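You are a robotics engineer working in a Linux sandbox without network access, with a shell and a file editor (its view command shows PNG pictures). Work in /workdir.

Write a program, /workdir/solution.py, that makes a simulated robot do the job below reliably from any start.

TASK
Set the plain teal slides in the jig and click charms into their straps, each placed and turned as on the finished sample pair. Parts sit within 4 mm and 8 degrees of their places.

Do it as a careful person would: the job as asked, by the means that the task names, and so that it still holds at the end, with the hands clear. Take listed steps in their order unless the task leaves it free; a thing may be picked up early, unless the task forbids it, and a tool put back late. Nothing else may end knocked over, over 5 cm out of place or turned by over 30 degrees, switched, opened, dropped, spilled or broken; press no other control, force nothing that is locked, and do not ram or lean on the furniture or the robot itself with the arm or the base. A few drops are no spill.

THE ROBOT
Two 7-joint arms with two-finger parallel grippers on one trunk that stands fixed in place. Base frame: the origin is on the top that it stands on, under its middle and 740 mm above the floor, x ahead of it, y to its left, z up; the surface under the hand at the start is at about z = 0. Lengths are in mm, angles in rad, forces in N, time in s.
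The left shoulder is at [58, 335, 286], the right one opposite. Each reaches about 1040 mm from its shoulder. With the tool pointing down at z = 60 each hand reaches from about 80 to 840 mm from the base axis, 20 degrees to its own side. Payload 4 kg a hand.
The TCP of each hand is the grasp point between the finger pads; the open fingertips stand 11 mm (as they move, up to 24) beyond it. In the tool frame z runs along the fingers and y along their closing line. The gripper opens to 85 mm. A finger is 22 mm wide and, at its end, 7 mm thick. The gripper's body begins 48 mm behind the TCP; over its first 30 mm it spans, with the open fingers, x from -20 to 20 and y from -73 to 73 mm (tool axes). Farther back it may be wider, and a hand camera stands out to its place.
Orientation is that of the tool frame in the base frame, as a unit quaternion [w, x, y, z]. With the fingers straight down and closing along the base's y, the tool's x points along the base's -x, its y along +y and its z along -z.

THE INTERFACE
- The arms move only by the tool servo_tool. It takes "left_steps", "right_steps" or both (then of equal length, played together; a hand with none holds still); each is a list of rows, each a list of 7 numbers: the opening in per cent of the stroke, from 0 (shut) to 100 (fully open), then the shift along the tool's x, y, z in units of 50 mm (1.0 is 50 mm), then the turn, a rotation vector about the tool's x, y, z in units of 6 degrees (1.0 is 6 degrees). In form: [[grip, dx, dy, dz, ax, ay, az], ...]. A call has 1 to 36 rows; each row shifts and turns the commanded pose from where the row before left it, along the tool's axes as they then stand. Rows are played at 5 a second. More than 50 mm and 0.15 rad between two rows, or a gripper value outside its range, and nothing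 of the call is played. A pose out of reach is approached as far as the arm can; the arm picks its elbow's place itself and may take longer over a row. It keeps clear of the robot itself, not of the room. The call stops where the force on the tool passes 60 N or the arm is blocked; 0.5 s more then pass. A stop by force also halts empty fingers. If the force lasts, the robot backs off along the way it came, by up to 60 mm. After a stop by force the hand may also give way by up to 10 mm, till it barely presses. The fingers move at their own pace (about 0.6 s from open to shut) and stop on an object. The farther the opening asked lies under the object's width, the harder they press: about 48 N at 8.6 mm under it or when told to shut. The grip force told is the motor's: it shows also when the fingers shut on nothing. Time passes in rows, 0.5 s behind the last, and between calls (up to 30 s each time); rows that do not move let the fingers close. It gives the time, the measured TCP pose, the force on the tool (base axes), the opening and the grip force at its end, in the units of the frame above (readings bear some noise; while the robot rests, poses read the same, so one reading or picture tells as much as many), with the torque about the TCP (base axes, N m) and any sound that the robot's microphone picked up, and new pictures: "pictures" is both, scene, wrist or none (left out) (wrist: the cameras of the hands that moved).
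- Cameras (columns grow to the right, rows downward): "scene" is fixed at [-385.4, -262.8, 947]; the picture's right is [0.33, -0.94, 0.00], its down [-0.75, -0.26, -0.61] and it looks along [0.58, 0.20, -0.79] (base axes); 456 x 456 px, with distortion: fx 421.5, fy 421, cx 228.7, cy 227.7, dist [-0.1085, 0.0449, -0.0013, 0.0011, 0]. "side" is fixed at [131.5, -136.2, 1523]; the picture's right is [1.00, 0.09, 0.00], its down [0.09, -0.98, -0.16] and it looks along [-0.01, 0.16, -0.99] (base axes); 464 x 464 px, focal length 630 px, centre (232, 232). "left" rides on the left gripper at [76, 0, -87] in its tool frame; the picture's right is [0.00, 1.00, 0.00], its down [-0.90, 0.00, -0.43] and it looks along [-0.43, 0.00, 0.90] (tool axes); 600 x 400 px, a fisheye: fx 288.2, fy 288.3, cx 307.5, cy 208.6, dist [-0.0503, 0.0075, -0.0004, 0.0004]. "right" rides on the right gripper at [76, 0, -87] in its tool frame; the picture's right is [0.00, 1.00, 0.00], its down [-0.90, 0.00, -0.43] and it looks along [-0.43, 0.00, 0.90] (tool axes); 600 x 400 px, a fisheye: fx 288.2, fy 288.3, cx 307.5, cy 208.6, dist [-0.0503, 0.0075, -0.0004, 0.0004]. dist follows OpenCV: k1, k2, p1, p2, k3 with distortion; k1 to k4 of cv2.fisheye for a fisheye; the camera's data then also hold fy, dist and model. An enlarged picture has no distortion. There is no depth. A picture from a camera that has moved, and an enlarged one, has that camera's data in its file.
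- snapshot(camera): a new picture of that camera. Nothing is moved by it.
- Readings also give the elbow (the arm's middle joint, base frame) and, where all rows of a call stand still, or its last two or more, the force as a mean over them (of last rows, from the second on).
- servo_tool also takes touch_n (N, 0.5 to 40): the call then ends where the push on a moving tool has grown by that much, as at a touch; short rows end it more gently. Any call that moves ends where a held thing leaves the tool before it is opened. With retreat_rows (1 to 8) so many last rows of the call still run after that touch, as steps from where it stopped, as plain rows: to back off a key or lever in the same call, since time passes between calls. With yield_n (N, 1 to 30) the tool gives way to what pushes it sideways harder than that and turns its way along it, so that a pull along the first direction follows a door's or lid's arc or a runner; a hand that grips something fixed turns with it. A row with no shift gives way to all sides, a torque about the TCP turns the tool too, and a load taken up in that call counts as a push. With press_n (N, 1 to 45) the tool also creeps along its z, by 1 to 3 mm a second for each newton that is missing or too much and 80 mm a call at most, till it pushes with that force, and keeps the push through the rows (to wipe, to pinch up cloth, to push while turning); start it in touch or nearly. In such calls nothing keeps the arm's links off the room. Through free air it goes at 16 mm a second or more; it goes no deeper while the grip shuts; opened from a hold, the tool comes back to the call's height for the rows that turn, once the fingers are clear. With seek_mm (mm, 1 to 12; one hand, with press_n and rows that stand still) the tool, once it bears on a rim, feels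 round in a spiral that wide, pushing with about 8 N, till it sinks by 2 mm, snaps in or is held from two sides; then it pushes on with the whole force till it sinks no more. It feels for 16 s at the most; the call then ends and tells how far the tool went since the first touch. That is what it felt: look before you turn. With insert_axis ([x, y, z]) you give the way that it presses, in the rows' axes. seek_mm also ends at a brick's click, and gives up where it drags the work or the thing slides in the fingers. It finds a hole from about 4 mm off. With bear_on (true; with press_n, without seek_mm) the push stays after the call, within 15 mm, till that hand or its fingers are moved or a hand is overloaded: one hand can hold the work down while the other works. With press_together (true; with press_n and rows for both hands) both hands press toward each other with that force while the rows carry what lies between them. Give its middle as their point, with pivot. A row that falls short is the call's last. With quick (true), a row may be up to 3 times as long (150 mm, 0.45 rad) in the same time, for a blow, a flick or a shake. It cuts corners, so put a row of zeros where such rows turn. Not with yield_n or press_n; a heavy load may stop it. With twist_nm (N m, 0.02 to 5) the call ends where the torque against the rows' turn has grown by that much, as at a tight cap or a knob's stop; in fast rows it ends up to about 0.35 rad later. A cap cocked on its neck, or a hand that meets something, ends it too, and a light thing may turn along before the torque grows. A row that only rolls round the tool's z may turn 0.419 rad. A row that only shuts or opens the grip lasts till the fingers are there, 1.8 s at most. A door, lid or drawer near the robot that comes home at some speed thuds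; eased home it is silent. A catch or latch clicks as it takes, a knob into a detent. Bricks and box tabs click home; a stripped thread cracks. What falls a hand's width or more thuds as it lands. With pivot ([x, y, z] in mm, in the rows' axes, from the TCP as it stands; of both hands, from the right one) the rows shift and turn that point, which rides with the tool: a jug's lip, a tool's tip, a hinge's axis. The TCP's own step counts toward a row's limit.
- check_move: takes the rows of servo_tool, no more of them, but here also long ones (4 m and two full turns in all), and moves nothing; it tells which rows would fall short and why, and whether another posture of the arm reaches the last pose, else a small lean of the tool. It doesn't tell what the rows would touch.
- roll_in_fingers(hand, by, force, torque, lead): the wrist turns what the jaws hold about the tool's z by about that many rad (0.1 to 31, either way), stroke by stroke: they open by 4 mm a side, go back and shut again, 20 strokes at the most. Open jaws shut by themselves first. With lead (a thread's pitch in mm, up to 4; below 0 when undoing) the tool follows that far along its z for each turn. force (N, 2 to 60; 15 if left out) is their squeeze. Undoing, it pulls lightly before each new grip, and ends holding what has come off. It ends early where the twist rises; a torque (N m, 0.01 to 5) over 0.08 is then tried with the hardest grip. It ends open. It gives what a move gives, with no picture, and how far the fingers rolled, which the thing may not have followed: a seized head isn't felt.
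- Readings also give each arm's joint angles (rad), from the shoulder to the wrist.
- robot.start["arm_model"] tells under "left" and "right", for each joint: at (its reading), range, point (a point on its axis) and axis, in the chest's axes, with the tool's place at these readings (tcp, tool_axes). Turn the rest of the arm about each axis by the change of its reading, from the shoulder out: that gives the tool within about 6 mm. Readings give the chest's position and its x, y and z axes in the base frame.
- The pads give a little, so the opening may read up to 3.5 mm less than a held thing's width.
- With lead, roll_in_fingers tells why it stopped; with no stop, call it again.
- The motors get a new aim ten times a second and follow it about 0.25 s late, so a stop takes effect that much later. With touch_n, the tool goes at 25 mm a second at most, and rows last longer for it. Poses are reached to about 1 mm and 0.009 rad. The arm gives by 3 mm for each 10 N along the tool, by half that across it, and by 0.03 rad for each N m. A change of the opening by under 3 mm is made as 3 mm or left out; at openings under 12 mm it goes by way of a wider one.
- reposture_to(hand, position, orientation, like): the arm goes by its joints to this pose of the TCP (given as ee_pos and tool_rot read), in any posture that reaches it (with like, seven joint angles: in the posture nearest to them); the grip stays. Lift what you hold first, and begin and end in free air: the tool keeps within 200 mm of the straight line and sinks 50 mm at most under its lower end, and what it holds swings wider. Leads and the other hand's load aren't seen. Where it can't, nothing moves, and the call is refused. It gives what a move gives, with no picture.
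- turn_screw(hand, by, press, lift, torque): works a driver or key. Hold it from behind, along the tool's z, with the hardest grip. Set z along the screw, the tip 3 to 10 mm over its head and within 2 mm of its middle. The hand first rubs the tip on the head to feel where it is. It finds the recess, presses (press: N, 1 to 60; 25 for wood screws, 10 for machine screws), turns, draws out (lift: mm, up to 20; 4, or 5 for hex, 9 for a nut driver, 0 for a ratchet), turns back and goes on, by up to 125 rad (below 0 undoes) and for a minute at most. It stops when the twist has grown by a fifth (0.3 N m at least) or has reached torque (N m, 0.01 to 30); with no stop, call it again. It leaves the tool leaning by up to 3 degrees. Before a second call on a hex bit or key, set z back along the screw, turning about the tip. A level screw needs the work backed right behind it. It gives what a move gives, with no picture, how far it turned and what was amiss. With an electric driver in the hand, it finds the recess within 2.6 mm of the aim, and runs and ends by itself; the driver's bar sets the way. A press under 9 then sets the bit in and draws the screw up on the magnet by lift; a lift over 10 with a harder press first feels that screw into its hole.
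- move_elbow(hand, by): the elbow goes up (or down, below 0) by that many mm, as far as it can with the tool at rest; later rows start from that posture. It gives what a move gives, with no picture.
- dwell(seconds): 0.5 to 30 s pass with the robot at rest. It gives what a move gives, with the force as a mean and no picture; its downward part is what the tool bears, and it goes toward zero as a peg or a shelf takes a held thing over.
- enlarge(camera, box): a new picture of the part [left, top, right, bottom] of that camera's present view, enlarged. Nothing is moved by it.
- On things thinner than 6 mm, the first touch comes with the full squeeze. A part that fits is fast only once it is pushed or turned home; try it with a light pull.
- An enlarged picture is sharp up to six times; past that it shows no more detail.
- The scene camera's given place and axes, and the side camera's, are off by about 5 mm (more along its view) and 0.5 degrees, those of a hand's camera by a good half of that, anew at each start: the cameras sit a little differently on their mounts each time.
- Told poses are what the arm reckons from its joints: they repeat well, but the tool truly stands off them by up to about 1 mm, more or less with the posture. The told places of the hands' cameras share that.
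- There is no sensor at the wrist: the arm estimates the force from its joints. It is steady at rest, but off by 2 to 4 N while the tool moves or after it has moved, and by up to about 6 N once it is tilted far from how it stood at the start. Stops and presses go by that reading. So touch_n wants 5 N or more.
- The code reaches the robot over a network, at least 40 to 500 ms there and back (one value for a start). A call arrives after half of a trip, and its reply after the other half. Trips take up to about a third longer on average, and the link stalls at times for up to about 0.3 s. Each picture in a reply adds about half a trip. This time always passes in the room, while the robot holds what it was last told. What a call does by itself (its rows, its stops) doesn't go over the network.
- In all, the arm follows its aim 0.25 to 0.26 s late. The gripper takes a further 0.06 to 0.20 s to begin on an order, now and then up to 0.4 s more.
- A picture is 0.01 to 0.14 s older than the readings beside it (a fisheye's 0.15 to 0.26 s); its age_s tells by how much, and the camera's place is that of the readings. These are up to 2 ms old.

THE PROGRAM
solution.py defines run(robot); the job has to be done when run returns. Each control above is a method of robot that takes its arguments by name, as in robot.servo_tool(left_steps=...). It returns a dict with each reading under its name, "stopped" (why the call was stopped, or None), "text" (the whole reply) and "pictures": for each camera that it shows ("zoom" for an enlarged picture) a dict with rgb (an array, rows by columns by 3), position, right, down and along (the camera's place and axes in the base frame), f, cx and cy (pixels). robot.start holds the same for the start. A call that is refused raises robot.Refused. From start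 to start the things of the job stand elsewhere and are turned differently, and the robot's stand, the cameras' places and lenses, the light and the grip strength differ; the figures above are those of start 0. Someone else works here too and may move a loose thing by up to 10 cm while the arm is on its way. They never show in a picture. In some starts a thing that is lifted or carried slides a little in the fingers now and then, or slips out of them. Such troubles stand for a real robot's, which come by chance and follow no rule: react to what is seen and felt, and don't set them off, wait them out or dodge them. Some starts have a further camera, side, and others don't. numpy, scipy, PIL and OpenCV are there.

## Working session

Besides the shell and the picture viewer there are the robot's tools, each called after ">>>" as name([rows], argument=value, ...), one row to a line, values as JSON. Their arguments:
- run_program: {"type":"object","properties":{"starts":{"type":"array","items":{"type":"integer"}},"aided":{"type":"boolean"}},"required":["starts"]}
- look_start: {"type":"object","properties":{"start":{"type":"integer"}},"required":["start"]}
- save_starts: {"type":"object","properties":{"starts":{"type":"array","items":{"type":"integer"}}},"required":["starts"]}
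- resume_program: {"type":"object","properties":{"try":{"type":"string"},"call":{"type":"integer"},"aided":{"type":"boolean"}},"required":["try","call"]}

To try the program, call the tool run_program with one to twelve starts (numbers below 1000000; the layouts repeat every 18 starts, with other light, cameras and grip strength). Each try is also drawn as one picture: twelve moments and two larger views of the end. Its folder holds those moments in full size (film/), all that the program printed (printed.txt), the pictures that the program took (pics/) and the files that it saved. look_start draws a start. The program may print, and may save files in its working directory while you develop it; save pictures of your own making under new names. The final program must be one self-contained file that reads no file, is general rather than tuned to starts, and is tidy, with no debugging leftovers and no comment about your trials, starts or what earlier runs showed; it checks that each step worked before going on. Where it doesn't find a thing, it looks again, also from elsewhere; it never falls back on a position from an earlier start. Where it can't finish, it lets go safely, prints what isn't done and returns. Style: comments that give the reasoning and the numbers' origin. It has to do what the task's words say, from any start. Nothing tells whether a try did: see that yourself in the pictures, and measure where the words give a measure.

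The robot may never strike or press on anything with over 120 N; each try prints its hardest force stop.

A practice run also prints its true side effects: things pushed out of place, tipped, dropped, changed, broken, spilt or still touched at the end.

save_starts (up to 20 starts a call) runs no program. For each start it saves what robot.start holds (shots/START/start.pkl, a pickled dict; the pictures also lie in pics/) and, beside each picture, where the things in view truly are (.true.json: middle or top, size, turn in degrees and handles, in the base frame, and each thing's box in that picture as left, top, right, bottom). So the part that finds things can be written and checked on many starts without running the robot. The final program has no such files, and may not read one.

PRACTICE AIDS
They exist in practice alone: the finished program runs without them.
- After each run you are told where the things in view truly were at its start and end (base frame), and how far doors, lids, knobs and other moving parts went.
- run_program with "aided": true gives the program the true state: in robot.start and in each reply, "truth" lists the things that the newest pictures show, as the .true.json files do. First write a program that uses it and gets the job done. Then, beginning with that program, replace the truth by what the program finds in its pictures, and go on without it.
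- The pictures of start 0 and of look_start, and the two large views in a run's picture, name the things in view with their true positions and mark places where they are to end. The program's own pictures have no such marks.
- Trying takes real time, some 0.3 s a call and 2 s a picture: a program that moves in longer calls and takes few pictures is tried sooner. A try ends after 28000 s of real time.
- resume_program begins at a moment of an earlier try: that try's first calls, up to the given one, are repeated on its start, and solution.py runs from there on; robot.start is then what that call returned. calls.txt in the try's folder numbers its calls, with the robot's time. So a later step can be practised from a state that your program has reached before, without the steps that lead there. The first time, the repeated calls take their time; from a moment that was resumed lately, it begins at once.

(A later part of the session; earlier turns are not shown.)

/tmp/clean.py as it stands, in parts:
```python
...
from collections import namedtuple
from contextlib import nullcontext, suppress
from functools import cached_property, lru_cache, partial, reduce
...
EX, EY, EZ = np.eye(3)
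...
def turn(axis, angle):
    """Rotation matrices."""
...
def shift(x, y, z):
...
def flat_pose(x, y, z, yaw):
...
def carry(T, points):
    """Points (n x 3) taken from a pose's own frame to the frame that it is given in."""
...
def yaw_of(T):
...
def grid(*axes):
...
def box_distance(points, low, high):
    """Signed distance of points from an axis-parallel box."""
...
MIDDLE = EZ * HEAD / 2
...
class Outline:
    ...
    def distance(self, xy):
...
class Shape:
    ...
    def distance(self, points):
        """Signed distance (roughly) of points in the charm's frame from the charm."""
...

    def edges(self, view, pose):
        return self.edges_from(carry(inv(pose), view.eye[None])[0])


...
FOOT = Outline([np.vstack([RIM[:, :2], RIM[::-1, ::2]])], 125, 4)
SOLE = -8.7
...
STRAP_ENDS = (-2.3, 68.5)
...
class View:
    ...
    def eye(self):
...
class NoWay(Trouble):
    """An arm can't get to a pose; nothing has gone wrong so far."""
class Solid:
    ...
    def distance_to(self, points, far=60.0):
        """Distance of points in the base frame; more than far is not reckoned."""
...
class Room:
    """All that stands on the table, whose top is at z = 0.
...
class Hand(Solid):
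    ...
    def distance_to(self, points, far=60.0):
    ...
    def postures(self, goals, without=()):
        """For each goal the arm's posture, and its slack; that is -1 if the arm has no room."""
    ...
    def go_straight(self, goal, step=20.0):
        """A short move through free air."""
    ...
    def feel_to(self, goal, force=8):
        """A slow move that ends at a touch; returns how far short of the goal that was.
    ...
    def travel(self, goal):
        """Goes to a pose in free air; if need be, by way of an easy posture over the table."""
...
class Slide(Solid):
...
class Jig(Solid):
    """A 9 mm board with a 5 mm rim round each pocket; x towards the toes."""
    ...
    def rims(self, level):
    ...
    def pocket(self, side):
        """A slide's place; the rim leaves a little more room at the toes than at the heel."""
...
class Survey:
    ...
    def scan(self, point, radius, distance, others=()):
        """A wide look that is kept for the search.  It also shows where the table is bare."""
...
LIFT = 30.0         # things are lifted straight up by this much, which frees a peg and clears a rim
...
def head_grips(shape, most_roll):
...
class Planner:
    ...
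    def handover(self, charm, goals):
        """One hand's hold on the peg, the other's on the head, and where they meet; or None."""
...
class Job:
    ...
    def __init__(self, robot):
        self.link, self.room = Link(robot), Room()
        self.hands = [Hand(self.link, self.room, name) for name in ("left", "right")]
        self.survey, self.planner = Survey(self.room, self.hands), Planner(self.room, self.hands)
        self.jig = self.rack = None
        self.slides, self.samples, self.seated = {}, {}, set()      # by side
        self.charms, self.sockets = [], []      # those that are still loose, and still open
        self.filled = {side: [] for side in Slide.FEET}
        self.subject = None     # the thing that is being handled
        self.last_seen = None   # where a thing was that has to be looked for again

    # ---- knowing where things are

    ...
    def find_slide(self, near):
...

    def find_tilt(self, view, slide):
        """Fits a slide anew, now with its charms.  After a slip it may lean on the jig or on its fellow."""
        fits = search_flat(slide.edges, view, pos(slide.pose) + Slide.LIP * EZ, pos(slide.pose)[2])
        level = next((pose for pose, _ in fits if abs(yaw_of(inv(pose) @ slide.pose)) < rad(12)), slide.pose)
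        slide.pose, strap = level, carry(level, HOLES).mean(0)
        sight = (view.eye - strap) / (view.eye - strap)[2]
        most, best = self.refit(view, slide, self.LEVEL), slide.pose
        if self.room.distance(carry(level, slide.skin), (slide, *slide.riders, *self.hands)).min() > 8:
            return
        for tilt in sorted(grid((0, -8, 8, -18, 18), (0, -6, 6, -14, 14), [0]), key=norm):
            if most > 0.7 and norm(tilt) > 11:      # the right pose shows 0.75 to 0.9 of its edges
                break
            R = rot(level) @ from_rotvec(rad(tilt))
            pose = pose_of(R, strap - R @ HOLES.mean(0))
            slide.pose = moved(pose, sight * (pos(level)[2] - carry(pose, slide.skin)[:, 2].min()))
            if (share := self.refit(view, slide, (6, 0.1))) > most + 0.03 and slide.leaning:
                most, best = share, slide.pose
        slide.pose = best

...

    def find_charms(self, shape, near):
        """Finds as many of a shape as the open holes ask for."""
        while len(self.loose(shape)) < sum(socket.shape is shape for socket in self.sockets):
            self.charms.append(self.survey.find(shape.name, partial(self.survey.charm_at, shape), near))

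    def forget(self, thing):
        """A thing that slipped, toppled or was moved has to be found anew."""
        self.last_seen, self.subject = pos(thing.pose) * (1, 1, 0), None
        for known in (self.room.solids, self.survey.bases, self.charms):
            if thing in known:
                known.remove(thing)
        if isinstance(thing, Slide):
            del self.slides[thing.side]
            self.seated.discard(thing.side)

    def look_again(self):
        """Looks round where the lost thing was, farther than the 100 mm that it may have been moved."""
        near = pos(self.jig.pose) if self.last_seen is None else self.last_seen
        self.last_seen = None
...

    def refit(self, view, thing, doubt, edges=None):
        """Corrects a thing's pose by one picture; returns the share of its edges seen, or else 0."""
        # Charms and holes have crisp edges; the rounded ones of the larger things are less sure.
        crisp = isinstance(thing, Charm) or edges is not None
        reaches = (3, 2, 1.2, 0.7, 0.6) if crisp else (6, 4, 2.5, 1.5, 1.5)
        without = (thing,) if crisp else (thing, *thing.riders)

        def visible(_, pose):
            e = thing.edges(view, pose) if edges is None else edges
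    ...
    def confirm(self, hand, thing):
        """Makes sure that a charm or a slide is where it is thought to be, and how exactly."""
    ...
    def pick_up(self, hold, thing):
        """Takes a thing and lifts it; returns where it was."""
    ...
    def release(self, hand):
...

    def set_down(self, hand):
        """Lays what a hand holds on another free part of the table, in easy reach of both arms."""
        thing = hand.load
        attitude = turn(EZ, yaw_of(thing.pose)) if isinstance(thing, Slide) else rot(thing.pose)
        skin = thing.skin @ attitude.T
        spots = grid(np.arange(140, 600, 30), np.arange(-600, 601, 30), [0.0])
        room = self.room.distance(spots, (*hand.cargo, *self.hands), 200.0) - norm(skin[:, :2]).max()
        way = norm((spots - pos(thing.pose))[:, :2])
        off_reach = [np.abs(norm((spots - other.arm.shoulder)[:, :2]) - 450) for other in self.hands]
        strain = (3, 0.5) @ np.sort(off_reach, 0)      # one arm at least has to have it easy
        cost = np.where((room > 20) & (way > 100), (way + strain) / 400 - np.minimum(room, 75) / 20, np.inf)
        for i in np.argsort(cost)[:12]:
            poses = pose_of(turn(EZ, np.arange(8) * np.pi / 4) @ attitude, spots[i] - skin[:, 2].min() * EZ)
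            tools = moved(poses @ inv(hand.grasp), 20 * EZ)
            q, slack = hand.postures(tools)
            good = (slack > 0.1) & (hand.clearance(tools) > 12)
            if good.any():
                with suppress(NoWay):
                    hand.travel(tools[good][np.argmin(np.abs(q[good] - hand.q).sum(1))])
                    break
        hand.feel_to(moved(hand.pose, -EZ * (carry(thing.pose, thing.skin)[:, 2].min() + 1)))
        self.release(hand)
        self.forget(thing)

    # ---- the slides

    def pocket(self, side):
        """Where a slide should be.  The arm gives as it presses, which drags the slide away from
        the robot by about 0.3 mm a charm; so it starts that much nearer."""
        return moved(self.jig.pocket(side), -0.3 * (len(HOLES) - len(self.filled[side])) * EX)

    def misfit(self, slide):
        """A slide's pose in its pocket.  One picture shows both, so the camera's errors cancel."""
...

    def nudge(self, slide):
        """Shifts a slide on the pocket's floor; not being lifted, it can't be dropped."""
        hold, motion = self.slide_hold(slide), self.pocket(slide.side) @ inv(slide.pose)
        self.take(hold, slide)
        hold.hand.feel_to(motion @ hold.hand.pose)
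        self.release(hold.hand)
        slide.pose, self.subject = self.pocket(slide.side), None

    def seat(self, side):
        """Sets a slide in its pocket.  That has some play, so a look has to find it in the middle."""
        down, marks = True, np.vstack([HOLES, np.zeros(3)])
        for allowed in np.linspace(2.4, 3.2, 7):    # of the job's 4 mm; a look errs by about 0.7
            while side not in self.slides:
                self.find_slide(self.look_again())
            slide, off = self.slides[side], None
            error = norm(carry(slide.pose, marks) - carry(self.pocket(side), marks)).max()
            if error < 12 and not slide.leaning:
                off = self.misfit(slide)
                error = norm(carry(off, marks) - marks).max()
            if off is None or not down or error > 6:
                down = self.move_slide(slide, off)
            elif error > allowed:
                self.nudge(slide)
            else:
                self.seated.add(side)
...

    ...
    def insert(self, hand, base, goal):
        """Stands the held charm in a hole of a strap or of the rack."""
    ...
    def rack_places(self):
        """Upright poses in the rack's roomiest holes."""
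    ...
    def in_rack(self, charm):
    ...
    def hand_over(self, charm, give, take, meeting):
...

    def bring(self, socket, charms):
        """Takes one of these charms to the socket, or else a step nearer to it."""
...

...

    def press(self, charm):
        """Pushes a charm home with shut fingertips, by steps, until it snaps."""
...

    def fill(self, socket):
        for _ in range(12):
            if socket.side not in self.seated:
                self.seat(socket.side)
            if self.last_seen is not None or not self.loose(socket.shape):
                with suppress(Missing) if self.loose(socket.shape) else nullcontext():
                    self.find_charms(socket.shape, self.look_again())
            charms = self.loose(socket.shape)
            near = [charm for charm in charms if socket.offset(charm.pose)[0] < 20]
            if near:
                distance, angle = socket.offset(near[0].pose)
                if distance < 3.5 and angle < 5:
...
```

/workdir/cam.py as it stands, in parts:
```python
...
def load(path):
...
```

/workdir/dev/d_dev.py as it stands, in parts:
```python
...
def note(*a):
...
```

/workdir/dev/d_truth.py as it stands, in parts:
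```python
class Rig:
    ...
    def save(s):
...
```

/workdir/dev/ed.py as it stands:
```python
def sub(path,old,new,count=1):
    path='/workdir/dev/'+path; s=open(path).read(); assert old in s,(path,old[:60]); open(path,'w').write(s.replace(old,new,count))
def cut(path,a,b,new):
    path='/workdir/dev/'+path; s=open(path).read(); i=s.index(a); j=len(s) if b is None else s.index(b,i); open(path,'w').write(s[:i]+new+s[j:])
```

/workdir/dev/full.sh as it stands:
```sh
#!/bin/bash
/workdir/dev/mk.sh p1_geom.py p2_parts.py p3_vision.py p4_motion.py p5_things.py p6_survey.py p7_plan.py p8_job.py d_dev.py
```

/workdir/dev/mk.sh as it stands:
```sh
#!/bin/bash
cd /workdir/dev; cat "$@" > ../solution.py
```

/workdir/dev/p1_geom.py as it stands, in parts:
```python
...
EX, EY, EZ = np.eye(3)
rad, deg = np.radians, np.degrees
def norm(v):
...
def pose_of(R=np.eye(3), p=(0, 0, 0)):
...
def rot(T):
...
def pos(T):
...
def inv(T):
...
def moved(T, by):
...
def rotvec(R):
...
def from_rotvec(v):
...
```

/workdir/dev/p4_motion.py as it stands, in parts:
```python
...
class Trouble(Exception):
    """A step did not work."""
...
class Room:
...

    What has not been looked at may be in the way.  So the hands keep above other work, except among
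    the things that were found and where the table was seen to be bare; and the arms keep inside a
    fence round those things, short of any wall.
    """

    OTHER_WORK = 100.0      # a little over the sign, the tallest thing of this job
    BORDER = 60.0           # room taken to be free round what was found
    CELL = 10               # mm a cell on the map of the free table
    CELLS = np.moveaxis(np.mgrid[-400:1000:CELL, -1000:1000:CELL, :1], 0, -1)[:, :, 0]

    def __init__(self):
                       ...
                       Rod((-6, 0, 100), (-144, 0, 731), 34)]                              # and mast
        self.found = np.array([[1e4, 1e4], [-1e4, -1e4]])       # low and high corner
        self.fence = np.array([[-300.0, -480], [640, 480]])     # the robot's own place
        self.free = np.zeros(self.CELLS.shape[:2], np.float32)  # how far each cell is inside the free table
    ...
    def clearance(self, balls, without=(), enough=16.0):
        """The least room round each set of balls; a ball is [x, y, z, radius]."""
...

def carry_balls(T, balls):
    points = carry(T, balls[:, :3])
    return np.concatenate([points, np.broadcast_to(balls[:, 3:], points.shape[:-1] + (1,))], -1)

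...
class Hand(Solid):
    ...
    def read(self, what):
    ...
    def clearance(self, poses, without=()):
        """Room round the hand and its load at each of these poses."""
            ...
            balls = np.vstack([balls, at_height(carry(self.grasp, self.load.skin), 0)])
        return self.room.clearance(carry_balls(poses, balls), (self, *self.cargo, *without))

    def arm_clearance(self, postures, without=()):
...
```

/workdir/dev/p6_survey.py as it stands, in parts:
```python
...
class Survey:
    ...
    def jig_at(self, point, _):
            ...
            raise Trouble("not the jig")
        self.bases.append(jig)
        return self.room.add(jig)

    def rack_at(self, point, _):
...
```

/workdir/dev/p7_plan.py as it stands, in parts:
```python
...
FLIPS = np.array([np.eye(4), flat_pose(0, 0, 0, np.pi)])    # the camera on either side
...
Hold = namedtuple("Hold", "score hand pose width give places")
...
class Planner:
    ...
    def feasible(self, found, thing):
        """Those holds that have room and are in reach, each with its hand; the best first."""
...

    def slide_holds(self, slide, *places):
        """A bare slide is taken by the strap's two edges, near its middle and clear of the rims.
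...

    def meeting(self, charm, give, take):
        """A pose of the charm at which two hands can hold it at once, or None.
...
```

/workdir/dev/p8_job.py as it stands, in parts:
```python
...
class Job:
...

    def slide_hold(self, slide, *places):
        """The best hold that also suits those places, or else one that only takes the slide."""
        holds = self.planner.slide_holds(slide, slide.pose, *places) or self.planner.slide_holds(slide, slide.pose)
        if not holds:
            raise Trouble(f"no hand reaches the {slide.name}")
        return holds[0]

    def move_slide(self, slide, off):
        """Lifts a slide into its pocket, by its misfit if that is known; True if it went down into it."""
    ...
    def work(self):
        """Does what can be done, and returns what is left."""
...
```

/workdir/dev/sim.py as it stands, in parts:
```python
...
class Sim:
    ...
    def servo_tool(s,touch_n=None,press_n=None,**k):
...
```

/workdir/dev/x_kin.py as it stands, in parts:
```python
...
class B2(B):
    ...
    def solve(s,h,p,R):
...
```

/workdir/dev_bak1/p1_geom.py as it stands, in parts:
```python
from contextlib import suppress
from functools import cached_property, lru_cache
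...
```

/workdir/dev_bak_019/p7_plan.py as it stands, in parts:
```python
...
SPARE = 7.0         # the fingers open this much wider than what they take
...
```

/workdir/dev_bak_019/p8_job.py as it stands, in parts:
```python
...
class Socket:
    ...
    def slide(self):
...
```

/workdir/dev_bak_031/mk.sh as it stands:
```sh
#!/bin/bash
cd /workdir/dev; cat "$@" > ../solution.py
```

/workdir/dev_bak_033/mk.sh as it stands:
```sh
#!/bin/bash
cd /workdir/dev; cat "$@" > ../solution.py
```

View /tmp/a.png

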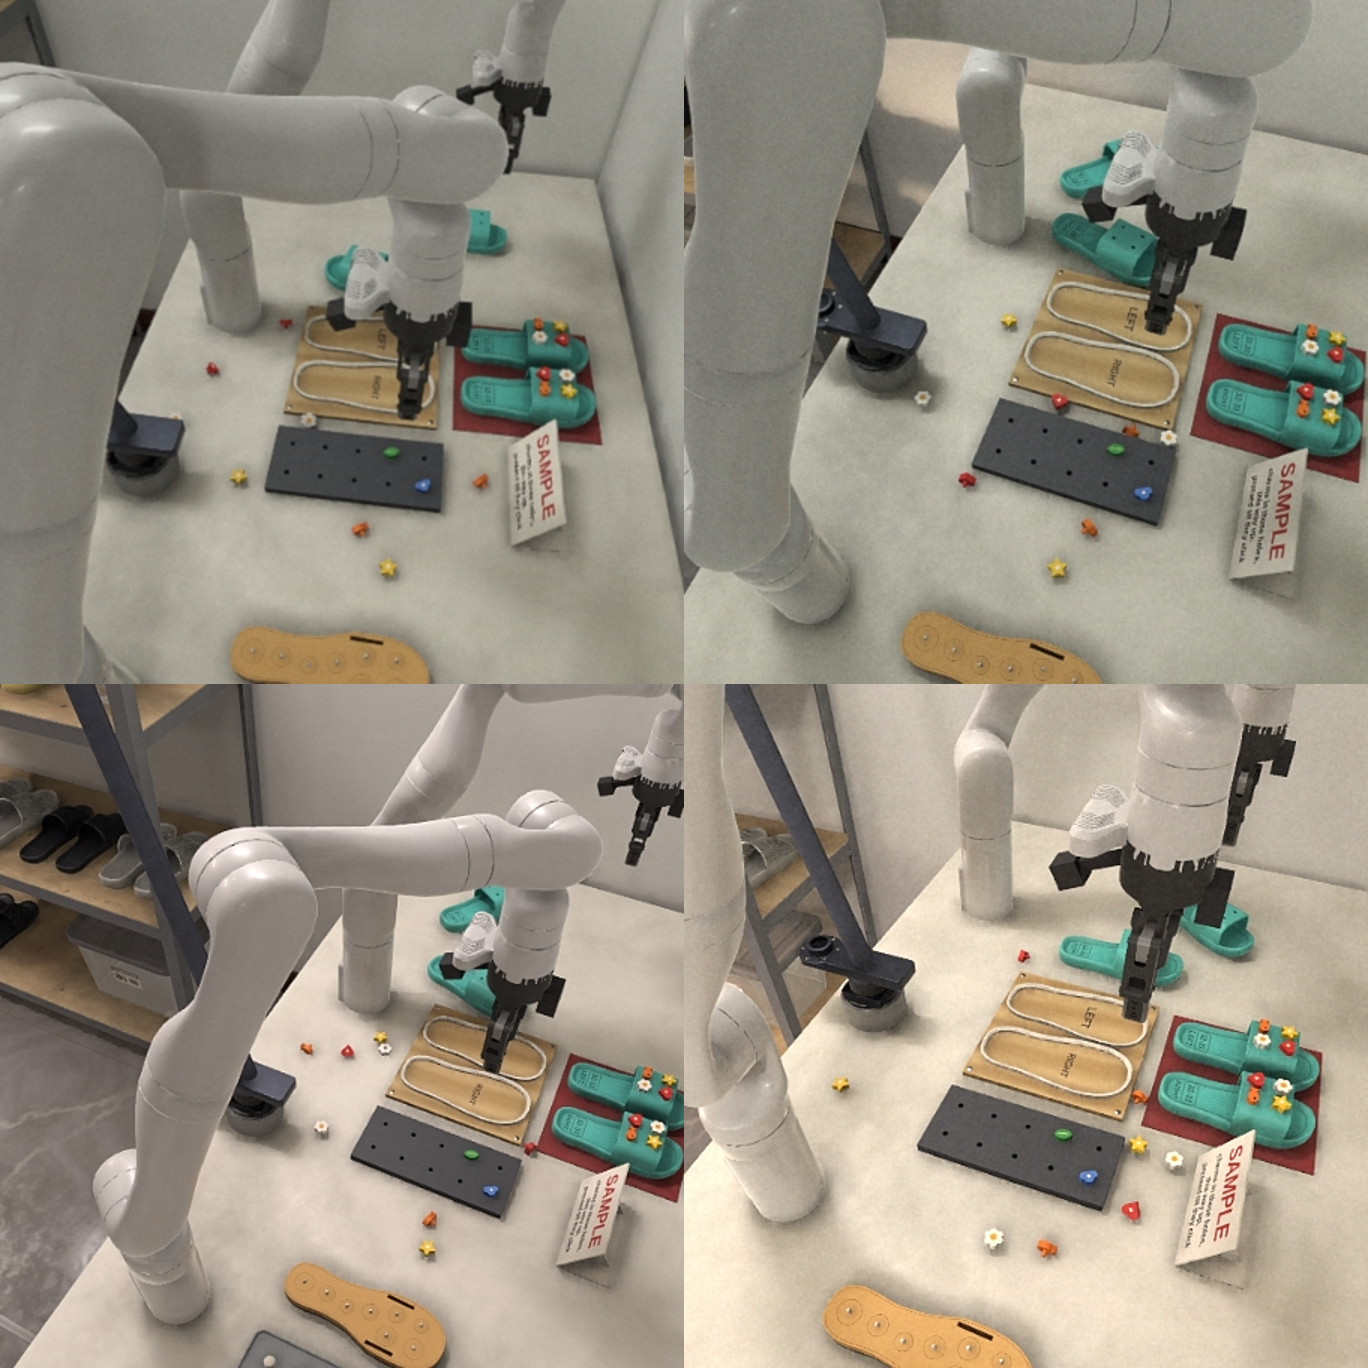

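```bash
cd /workdir && cat > dev/x14.py <<'E'


def run(robot):
    import pickle
    np.set_printoptions(precision=2, suppress=True, linewidth=200)
    def pose(r): return pose_of(Rotation.from_quat(np.roll(r['right_tool_rot'], -1)).as_matrix(), r['right_ee_pos'])
    T = pose(robot.start); out = []
    def go(T, G):
        off = inv(T) @ G; n = int(max(norm(pos(off)) / 40, norm(rotvec(rot(off))) / 0.12)) + 1
        P = [pose_of(from_rotvec(s * rotvec(rot(G) @ rot(T).T)) @ rot(T), pos(T) + s * (pos(G) - pos(T))) for s in np.arange(n + 1) / n]
        rows = [[100, *(pos(inv(a) @ b) / 50), *(deg(rotvec(rot(inv(a) @ b))) / 6)] for a, b in zip(P, P[1:])]
        r = robot.servo_tool(right_steps=rows + [[100, 0, 0, 0, 0, 0, 0]], pictures='wrist'); print(r['stopped'], r['right_ee_pos'])
        out.append(r['pictures']); return pose(r)
    T = go(T, moved(T, (-40, 40, 30)))
    T = go(T, moved(T, (0, 0, 250)))
    T = go(T, moved(T, (-150, -100, 0)))
    T = go(T, moved(T, (0, -150, 0)))
    pickle.dump(out, open('out.pkl', 'wb'))
E
dev/mk.sh p1_geom.py x14.py
```

```text
(no output)
```

>>> resume_program(try="033_start61", call=369, aided=true)

```text
start 61: the program ran to its end; ended at 629 s after 4 calls; force stops 1, the hardest at 60 N; side effects: none; picture: runs/035_start61/film.png
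truly, at the start (base frame, mm): plain teal left-foot slide middle [189.0, 668.0, 30.0], turned -38.0 degrees; plain teal right-foot slide middle [249.0, 434.0, 30.0], turned -104.0 degrees; star charm middle [130.0, 237.0, 9.0], turned 58.0 degrees; heart charm middle [88.0, 188.0, 8.0], turned -161.0 degrees; fish charm middle [20.0, 162.0, 7.0], turned -16.0 degrees; flower charm middle [121.0, 13.0, 9.0], turned 63.0 degrees; flower charm middle [147.0, 220.0, 9.0], turned 57.0 degrees; star charm middle [359.0, -112.0, 9.0], turned 50.0 degrees; heart charm middle [445.0, 126.0, 7.0], turned 68.0 degrees; fish charm middle [348.0, -66.0, 7.0], turned -109.0 degrees; cloud charm middle [415.0, 14.0, 15.0], turned -150.0 degrees; leaf charm middle [365.0, 65.0, 15.0], turned -75.0 degrees; charm rack middle [315.0, 40.0, 7.0], turned -90.0 degrees; sample sign middle [584.0, 25.0, 46.0], turned -90.0 degrees; left-foot massage sole middle [315.0, -245.0, 15.0], turned -92.0 degrees; finished right-foot sample middle [575.0, 192.0, 38.0], turned -90.0 degrees
truly, at the end (base frame, mm): plain teal left-foot slide middle [310.0, 297.0, 39.0], turned -90.0 degrees; plain teal right-foot slide middle [311.0, 192.0, 39.0], turned -90.0 degrees; star charm middle [130.0, 237.0, 9.0], turned 58.0 degrees; heart charm middle [325.0, 207.0, 70.0], turned -89.0 degrees; fish charm middle [20.0, 162.0, 7.0], turned -16.0 degrees; flower charm middle [147.0, 220.0, 9.0], turned 57.0 degrees; star charm middle [359.0, -112.0, 9.0], turned 50.0 degrees; heart charm middle [359.0, 282.0, 70.0], turned -90.0 degrees; fish charm middle [348.0, -66.0, 7.0], turned -109.0 degrees
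None [535.9, -317.5, 167.9]
None [535.6, -318.1, 417.4]
None [385.4, -418.0, 416.7]
None [386.1, -568.4, 416.6]
```

```bash
cd /workdir && python - <<'E'
from PIL import Image
import pickle
o=pickle.load(open('runs/035_start61/out.pkl','rb'))
W=Image.new('RGB',(1200,800))
for i,p in enumerate(o): W.paste(Image.fromarray(p['right']['rgb']),((i%2)*600,(i//2)*400))
W.save('/tmp/a.png')
E
```

```text
(no output)
```

View /tmp/a.png

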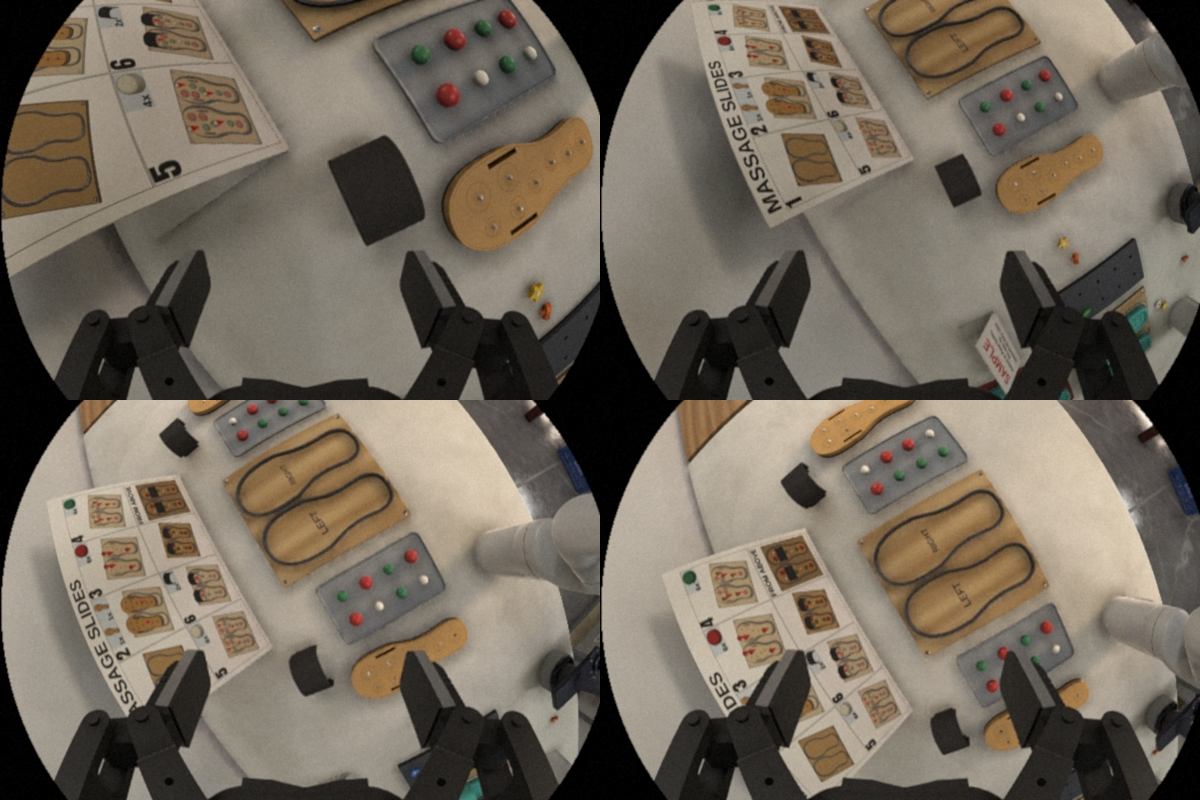

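```bash
cd /workdir && python - <<'E'
import pickle,numpy as np,cv2
o=[p['right'] for p in pickle.load(open('runs/035_start61/out.pkl','rb'))]
def ray(p,uv):
    K=np.array([[p['f'],0,p['cx']],[0,p['fy'],p['cy']],[0,0,1]]); x=cv2.fisheye.undistortPoints(np.array([[uv]],float),K,np.array(p['dist']))[0,0]
    d=np.array(p['right'])*x[0]+np.array(p['down'])*x[1]+np.array(p['along']); return np.array(p['position']),d/np.linalg.norm(d)
def tri(*a):
    R=[ray(o[i],uv) for i,uv in a]; A=[np.eye(3)-np.outer(d,d) for _,d in R]
    return np.linalg.solve(sum(A),sum(m@e for m,(e,_) in zip(A,R))).round()
print('top far',tri((2,(47,100)),(3,(62,175))))
print('bottom near',tri((0,(288,150)),(1,(312,160)),(2,(272,248)),(3,(312,311))))
print('bottom far',tri((2,(181,75)),(3,(205,128))))
E
```

```text
top far [ 675. -807.  273.]
bottom near [ 536. -393.   10.]
bottom far [ 536. -821.  -10.]
```

```bash
cd /workdir
grep -h -A8 '@@@ DROP' runs/033_*/printed.txt | grep -E 'DROP|truth.*charm' | cut -c1-120 | awk '/DROP/{print; next} {if ($(NF-2)+0 > 14 || 1) print}' | grep -E -A2 'gap|behind|toe|waist' | head -70
```

```text
 267   497 @@@ DROP flower charm gap2 [336.2 -55.8 100. ]
 275   508     truth flower charm [270.0, -59.0, 17.0] 145.0 42
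 369   705 @@@ DROP star charm behind [288.4  -0.9 100. ]
 377   716     truth star charm [271.0, 6.0, 36.0] -53.0 43
 377   716     truth flower charm [270.0, -59.0, 17.0] 145.0 42
 522   969 @@@ DROP fish charm gap [272.7 -51.4 100. ]
 530   981     truth fish charm [251.0, -55.0, 18.0] -154.0 81
 530   981     truth flower charm [274.0, -63.0, 17.0] 166.0 39
 262   429 @@@ DROP flower charm gap [220.5  -0.6 100. ]
 270   438     truth star charm [113.0, -45.0, 9.0] 145.0 0
 270   438     truth flower charm [221.0, -2.0, 18.0] 156.0 0
--
 287   493 @@@ DROP flower charm toe [ 396.4 -106.5  100. ]
 297   509     truth flower charm [366.0, -116.0, 35.0] -126.0 179
 297   509     truth star charm [438.0, -181.0, 9.0] -128.0 0
--
 338   594 @@@ DROP star charm gap2 [337.4  -0.6 100. ]
 346   605     truth star charm [384.0, 1.0, 21.0] 12.0 65
 942  1781 @@@ DROP fish charm waist [275.5 -47.4 100. ]
 950  1793     truth star charm [384.0, 0.0, 21.0] 13.0 66
 950  1793     truth fish charm [292.0, -49.0, 34.0] -85.0 92
--
 388   692 @@@ DROP flower charm gap2 [335.2  45.8 100. ]
 396   702     truth flower charm [334.0, 46.0, 18.0] 98.0 0
 811  1424 @@@ DROP star charm behind [296.1  -7.8 100. ]
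 819  1434     truth star charm [302.0, -1.0, 34.0] -78.0 44
 819  1434     truth flower charm [334.0, 46.0, 18.0] 97.0 0
--
 328   746 @@@ DROP flower charm behind [298.3 190.8 100. ]
 336   759     truth flower charm [261.0, 196.0, 37.0] 21.0 178
 336   759     truth flower charm [230.0, 115.0, 8.0] 127.0 42
--
 568  1301 @@@ DROP fish charm behind [292.2 192.7 100. ]
 576  1314     truth fish charm [297.0, 196.0, 35.0] -132.0 40
 110   169 @@@ DROP right slide slide [291.6 172.5  75. ]
 263   428 @@@ DROP flower charm gap [272.1 145.5 100. ]
 271   440     truth star charm [151.0, 130.0, 9.0] 128.0 0
 271   440     truth flower charm [275.0, 145.0, 17.0] 162.0 42
 362   633 @@@ DROP star charm gap2 [336.2 147.1 100. ]
 370   644     truth flower charm [214.0, 144.0, 17.0] 161.0 42
 370   644     truth star charm [286.0, 145.0, 21.0] 99.0 160
--
 482   901 @@@ DROP fish charm behind [294.9  96.  100. ]
 490   912     truth fish charm [311.0, 93.0, 34.0] -103.0 91
 266   446 @@@ DROP flower charm toe [405.5 195.5 100. ]
 276   463     truth flower charm [366.0, 172.0, 35.0] -156.0 179
 590  1040 @@@ DROP star charm gap [270. 246. 100.]
 598  1051     truth star charm [282.0, 246.0, 18.0] -13.0 180
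 598  1051     truth flower charm [367.0, 174.0, 35.0] -155.0 179
--
 298   566 @@@ DROP flower charm gap [272.3  48.2 100. ]
 306   577     truth flower charm [254.0, 46.0, 17.0] -172.0 42
 408   775 @@@ DROP star charm waist [274.2 113.6 100. ]
 416   786     truth star charm [278.0, 107.0, 36.0] 125.0 45
 511   976 @@@ DROP fish charm toe [401.3  98.7 100. ]
 521   994     truth fish charm [362.0, 74.0, 34.0] 2.0 180
 234   458 @@@ DROP flower charm rack [ 293.8 -262.2  100. ]
```

```bash
cd /workdir && cat > /tmp/e1.py <<'E'
exec(open('/workdir/dev/ed.py').read())
# --- tall things beyond the job's own area
sub('p4_motion.py','''    What has not been looked at may be in the way.  So the hands keep above other work, except among
    the things that were found and where the table was seen to be bare; and the arms keep inside a
    fence round those things, short of any wall.
    """

    OTHER_WORK = 100.0      # a little over the sign, the tallest thing of this job
''','''    What has not been looked at may be in the way.  So the hands keep above other work, except among
    the things that were found and where the table was seen to be bare; far from the jig they keep
    higher still; and the arms keep inside a fence round those things, short of any wall.
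    """

    OTHER_WORK = 100.0      # a little over the sign, the tallest thing of this job
    TALL_WORK = 280.0       # a little over an instruction card
    WORKPLACE = 620.0       # the parts lie up to 550 mm from the jig, and a hand needs room beside them
''')
sub('p4_motion.py','''        self.found = np.array([[1e4, 1e4], [-1e4, -1e4]])       # low and high corner
''','''        self.middle = np.array([1e4, 1e4])                      # of the jig, once it is found
        self.found = np.array([[1e4, 1e4], [-1e4, -1e4]])       # low and high corner
''')
sub('p4_motion.py','''

def carry_balls(T, balls):''','''
    def headroom(self, points):
        """How far each set of points keeps inside the workplace, or else above all other work."""
        xy, z = points[..., :2], points[..., 2]
        return reduce(np.maximum, (self.WORKPLACE - norm(xy - self.middle), -box_distance(xy, *self.found),
                                   z - self.TALL_WORK)).min(-1)


def carry_balls(T, balls):''')
sub('p4_motion.py','''        return self.room.clearance(carry_balls(poses, balls), (self, *self.cargo, *without))
''','''        balls = carry_balls(poses, balls)
        return np.minimum(self.room.clearance(balls, (self, *self.cargo, *without)), self.room.headroom(balls))
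''')
sub('p6_survey.py','''        self.bases.append(jig)
        return''','''        self.bases.append(jig)
        self.room.middle = pos(jig.pose)[:2]
        return''')
# --- holds on a slide
cut('p7_plan.py','    def slide_holds(self','    def meeting(self','''    def slide_holds(self, slide, places, by_sole=False):
        """A bare slide is taken by the strap's two edges, near its middle and clear of the rims.

        That would squeeze the charms, so with these it is taken across the sole behind the strap.
        The farther back, the more its weight twists it in the fingers.
        """
        if slide.riders or by_sole:
            leans = from_rotvec(rad(grid((0, -8, 8), np.arange(-40, 11, 10), [0])))
            points, width = [(x, slide.side, Slide.LIP + 1) for x in (-45, -33, -60, -75)], 70
        else:
            leans = from_rotvec(rad(grid(np.arange(-35, 36, 7), (0, -8, 8), [0]))) @ turn(EZ, np.pi / 2)
            points, width = [(np.mean(STRAP_ENDS), 0, STRAP_TOP - 2)], STROKE - SPARE
        for point in points:
            grips = (pose_of(leans @ DOWN, point)[:, None] @ FLIPS).reshape(-1, 4, 4)
            if holds := self.feasible([Hold(0, None, grip, width, width - 40, places) for grip in grips], slide):
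                return holds
        return []

''')
cut('p8_job.py','    def slide_hold(self','    def move_slide(self','''    def slide_hold(self, slide, *places):
        """The best hold that also suits those places, or else one that only takes the slide."""
        holds = self.planner.slide_holds(slide, (slide.pose, *places)) or self.planner.slide_holds(slide, [slide.pose])
        if not holds:
            raise Trouble(f"no hand reaches the {slide.name}")
        return holds[0]

''')
E
python /tmp/e1.py; grep -n "slide_holds" dev/*.py
```

```text
dev/p7_plan.py:146:    def slide_holds(self, slide, places, by_sole=False):
dev/p8_job.py:265:        holds = self.planner.slide_holds(slide, (slide.pose, *places)) or self.planner.slide_holds(slide, [slide.pose])
```

```bash
cd /workdir && cat > /tmp/e2.py <<'E'
exec(open('/workdir/dev/ed.py').read())
cut('p8_job.py','    def set_down(self','    # ---- the slides','''    def carry_aside(self, hand, motion=np.eye(4)[None]):
        """Takes what a hand holds to just above another free part of the table, in easy reach.

        There it also has room for a motion, given in its own frame; returns the tool's poses for that.
        """
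        thing = hand.load
        attitude = turn(EZ, yaw_of(thing.pose)) if isinstance(thing, Slide) else rot(thing.pose)
        skin = thing.skin @ attitude.T
        spots = grid(np.arange(140, 600, 30), np.arange(-660, 661, 30), [0.0])
        room = self.room.distance(spots, (*hand.cargo, *self.hands), 200.0) - norm(skin[:, :2]).max()
        way = norm((spots - pos(thing.pose))[:, :2])
        off_reach = [np.abs(norm((spots - other.arm.shoulder)[:, :2]) - 450) for other in self.hands]
        strain = (3, 0.5) @ np.sort(off_reach, 0)      # one arm at least has to have it easy
        cost = np.where((room > 20) & (way > 100), (way + strain) / 400 - np.minimum(room, 75) / 20, np.inf)
        for i in np.argsort(cost)[:12 * len(motion)]:
            poses = pose_of(turn(EZ, np.arange(8) * np.pi / 4) @ attitude, spots[i] + (22 - skin[:, 2].min()) * EZ)
            tools = poses[:, None] @ motion @ inv(hand.grasp)
            q, slack = hand.postures(np.concatenate(tools))
            good = np.all((slack.reshape(8, -1) > 0.1) & (hand.clearance(tools) > 12), 1)
            effort = np.abs(q - hand.q).reshape(8, -1).sum(1)
            if good.any():
                best = tools[good][np.argmin(effort[good])]
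                with suppress(NoWay):
                    hand.travel(best[0])
                    return best
        raise NoWay(f"there is no free place for the {thing.name}")

    def set_down(self, hand):
        thing = hand.load
        with suppress(NoWay):
            self.carry_aside(hand)
        hand.feel_to(moved(hand.pose, -EZ * (carry(thing.pose, thing.skin)[:, 2].min() + 1)))
        self.release(hand)
        self.forget(thing)

''')
cut('p8_job.py','    def slide_hold(self','    def nudge(self','''    def slide_hold(self, slide, *places, by_sole=False):
        """The best hold that also suits those places, or else one that only takes the slide."""
        for stops in ([slide.pose, *places], [slide.pose]):
            if holds := self.planner.slide_holds(slide, stops, by_sole):
                return holds[0]
        raise Trouble(f"no hand reaches the {slide.name}")

    def lower_slide(self, hand, goal):
        """Sets the held slide in its pocket; True if it went down into it."""
        slide = hand.load
        hand.travel(moved(goal, LIFT * EZ) @ inv(hand.grasp))
        by_strap = abs(hand.grasp[1, 0]) > 0.7      # the fingers close along the slide
        slide.squash = hand.gap / np.ptp(STRAP_ENDS) if by_strap else 1.0
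        self.confirm(hand, slide)
        slide.squash = 1.0
        tool = goal @ inv(hand.grasp)
        hand.go_straight(moved(tool, 9 * EZ), step=10)
        short = hand.feel_to(moved(tool, -3 * EZ))
        note("seat short", short)
        self.release(hand)
        slide.pose, self.subject = goal, None
        return short < 5.5      # on the rim it stands 5 mm higher

    def move_slide(self, slide, off):
        """Lifts a slide into its pocket, by its misfit if that is known; True if it went down into it."""
        hold = self.slide_hold(slide, self.pocket(slide.side))
        start = self.pick_up(hold, slide)
        if len(hold.places) == 1:       # the other hand has to finish this
            self.set_down(hold.hand)
            return False
        goal = hold.places[1] if off is None else flat_pose(*pos(start)[:2], Jig.TOP, yaw_of(start)) @ inv(off)
        return self.lower_slide(hold.hand, goal)

    def tip_out(self, slide):
        """Tips a slide over the table until what lies in it falls over its lip, and puts it back."""
        hold, toe = self.slide_hold(slide, by_sole=True), shift(slide.high[0], 0, 0)
        self.seated.discard(slide.side)
        place = self.pick_up(hold, slide)
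        tools = self.carry_aside(hold.hand, toe @ pose_of(turn(EY, rad([0, 35, 70, 105]))) @ inv(toe))
        spot = pos(slide.pose @ toe) * (1, 1, 0)
        for tool in (*tools[1:], *tools[-2:0:-1]):
            hold.hand.travel(tool)
        self.lower_slide(hold.hand, place)
        self.last_seen = spot

''')
sub('p8_job.py','''        """Shifts a slide on the pocket's floor; not being lifted, it can't be dropped."""''','''        """Shifts a slide on the pocket's floor, which is more exact than lifting it again."""''')
sub('p8_job.py','''            while side not in self.slides:
                self.find_slide(self.look_again())
            slide, off''','''            self.find_lost_slides()
            slide, off''')
sub('p8_job.py','''    def find_tilt(self, view, slide):''','''    def find_lost_slides(self):
        while len(self.slides) < len(Slide.FEET):
            self.find_slide(self.look_again())

    def find_tilt(self, view, slide):''')
sub('p8_job.py','''            self.seated.discard(thing.side)

    def look_again''','''            self.seated.discard(thing.side)
        else:
            self.lost[thing.shape] = self.last_seen

    def look_again''')
sub('p8_job.py','''        self.last_seen = None   # where a thing was that has to be looked for again
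''','''        self.last_seen = None   # where a thing was that has to be looked for again
        self.lost = {}          # by shape: where a charm was last lost from sight
''')
sub('p8_job.py','''    def refit(self, view''','''    def find_lost_charms(self, shape):
        """One that is nowhere to be seen may have rolled under a strap; the nearer slide is tried first."""
        try:
            self.find_charms(shape, self.look_again())
        except Missing:
            if shape in self.lost and self.seated:
                slides = [self.slides[side] for side in self.seated]
                self.tip_out(min(slides, key=lambda slide: norm(pos(slide.pose) - self.lost[shape])))
                return self.find_lost_charms(shape)
            self.lost.pop(shape, None)
            if not self.loose(shape):
                raise

    def refit(self, view''')
cut('p8_job.py','    def bring(self','    def press(self','''    def best_hold(self, charms, grips, *stops):
        """The best hold on any of these charms, with that charm; or None."""
        options = [(hold, charm) for charm in charms
                   for hold in self.planner.holds(charm, grips(charm), [charm.pose], *stops)[:1]]
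        return max(options, key=lambda option: option[0].score, default=None)

    def move_aside(self, charms):
        """Lays one of these charms on the open table, or else does something for more room round it."""
        if option := self.best_hold(charms, pinches):
            note("plan: relocate")
            self.pick_up(*option)
            return self.set_down(option[0].hand)
        gaps = [(slide.distance_to(carry(charm.pose, charm.skin)).min(), slide, charm)
                for slide in self.slides.values() for charm in charms]
        gap, slide, charm = min(gaps, key=lambda item: item[0])
        if gap > 15:    # bare table beside it may give the hand more room
            self.survey.scan(pos(charm.pose), 240, 450)
            raise Trouble(f"the fingers find no room round the {charm.name}")
        if slide.bears(charm):
            note("plan: tip out", slide)
            self.forget(charm)
            return self.tip_out(slide)
        note("plan: take out", slide)
        hold = self.slide_hold(slide)
        self.pick_up(hold, slide)
        self.set_down(hold.hand)
        self.find_lost_slides()
        self.forget(charm)      # it may have leant on the slide

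    def bring(self, socket, charms):
        """Takes one of these charms to the socket, or else a step nearer to it."""
        targets = [(self.slides[socket.side], socket.goals), (self.rack, self.rack_places())]
        for base, goals in targets:
            loose = [charm for charm in charms if base is not self.rack or not self.in_rack(charm)]
            if option := self.best_hold(loose, lambda charm: head_grips(charm.shape, 45), goals):
                hold, charm = option
                note("plan: direct to", base)
                self.pick_up(hold, charm)
                return self.insert(hold.hand, base, hold.places[1])
        for (base, goals), charm in product(targets, charms):
            if plan := self.planner.handover(charm, goals):
                note("plan: handover to", base)
                self.hand_over(charm, *plan)
                return self.insert(plan[1].hand, base, plan[1].places[0])
        self.move_aside(charms)

''')
cut('p8_job.py','    def fill(self','            charms = self.loose(socket.shape)','''    def fill(self, socket):
        for _ in range(12):
            self.find_lost_slides()
            if self.last_seen is not None or not self.loose(socket.shape):
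                self.find_lost_charms(socket.shape)
            if socket.side not in self.seated:
                if in_the_way := self.charms_at(Slide(self.pocket(socket.side), socket.side)):
                    self.move_aside(in_the_way)
                    continue
                self.seat(socket.side)
''')
sub('p8_job.py','''    def find_charms(self''','''    def charms_at(self, slide):
        """The loose charms that lie in a slide or too near it for a finger."""
        return [charm for charm in self.charms if slide.distance_to(carry(charm.pose, charm.skin)).min() < 15]

    def find_charms(self''')
sub('p8_job.py','''        gaps = [(slide.distance_to(carry(charm.pose, charm.skin)).min(), slide, charm)
                for slide in self.slides.values() for charm in charms]
        gap, slide, charm = min(gaps, key=lambda item: item[0])
        if gap > 15:    # bare table beside it may give the hand more room
            self.survey.scan(pos(charm.pose), 240, 450)
            raise Trouble(f"the fingers find no room round the {charm.name}")
''','''        pairs = [(slide, charm) for slide in self.slides.values() for charm in self.charms_at(slide) if charm in charms]
        if not pairs:   # bare table beside it may give the hand more room
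            self.survey.scan(pos(charms[0].pose), 240, 450)
            raise Trouble(f"the fingers find no room round the {charms[0].name}")
        slide, charm = min(pairs, key=lambda pair: len(pair[0].riders))
''')
sub('p5_things.py','''    def edges(self, view, pose):
        """The sole's''','''    def bears(self, charm):
        """Whether a charm lies on it, and not beside it."""
        x, y, _ = carry(inv(self.pose) @ charm.pose, MIDDLE[None])[0]
        return FOOT.distance(np.array([x, y * self.side])) < SOLE

    def edges(self, view, pose):
        """The sole's''')
sub('p1_geom.py','from contextlib import nullcontext, suppress','from contextlib import suppress')
E
python /tmp/e2.py && python dev/final.py /tmp/clean.py
```

```text
2348 lines; long: []
```

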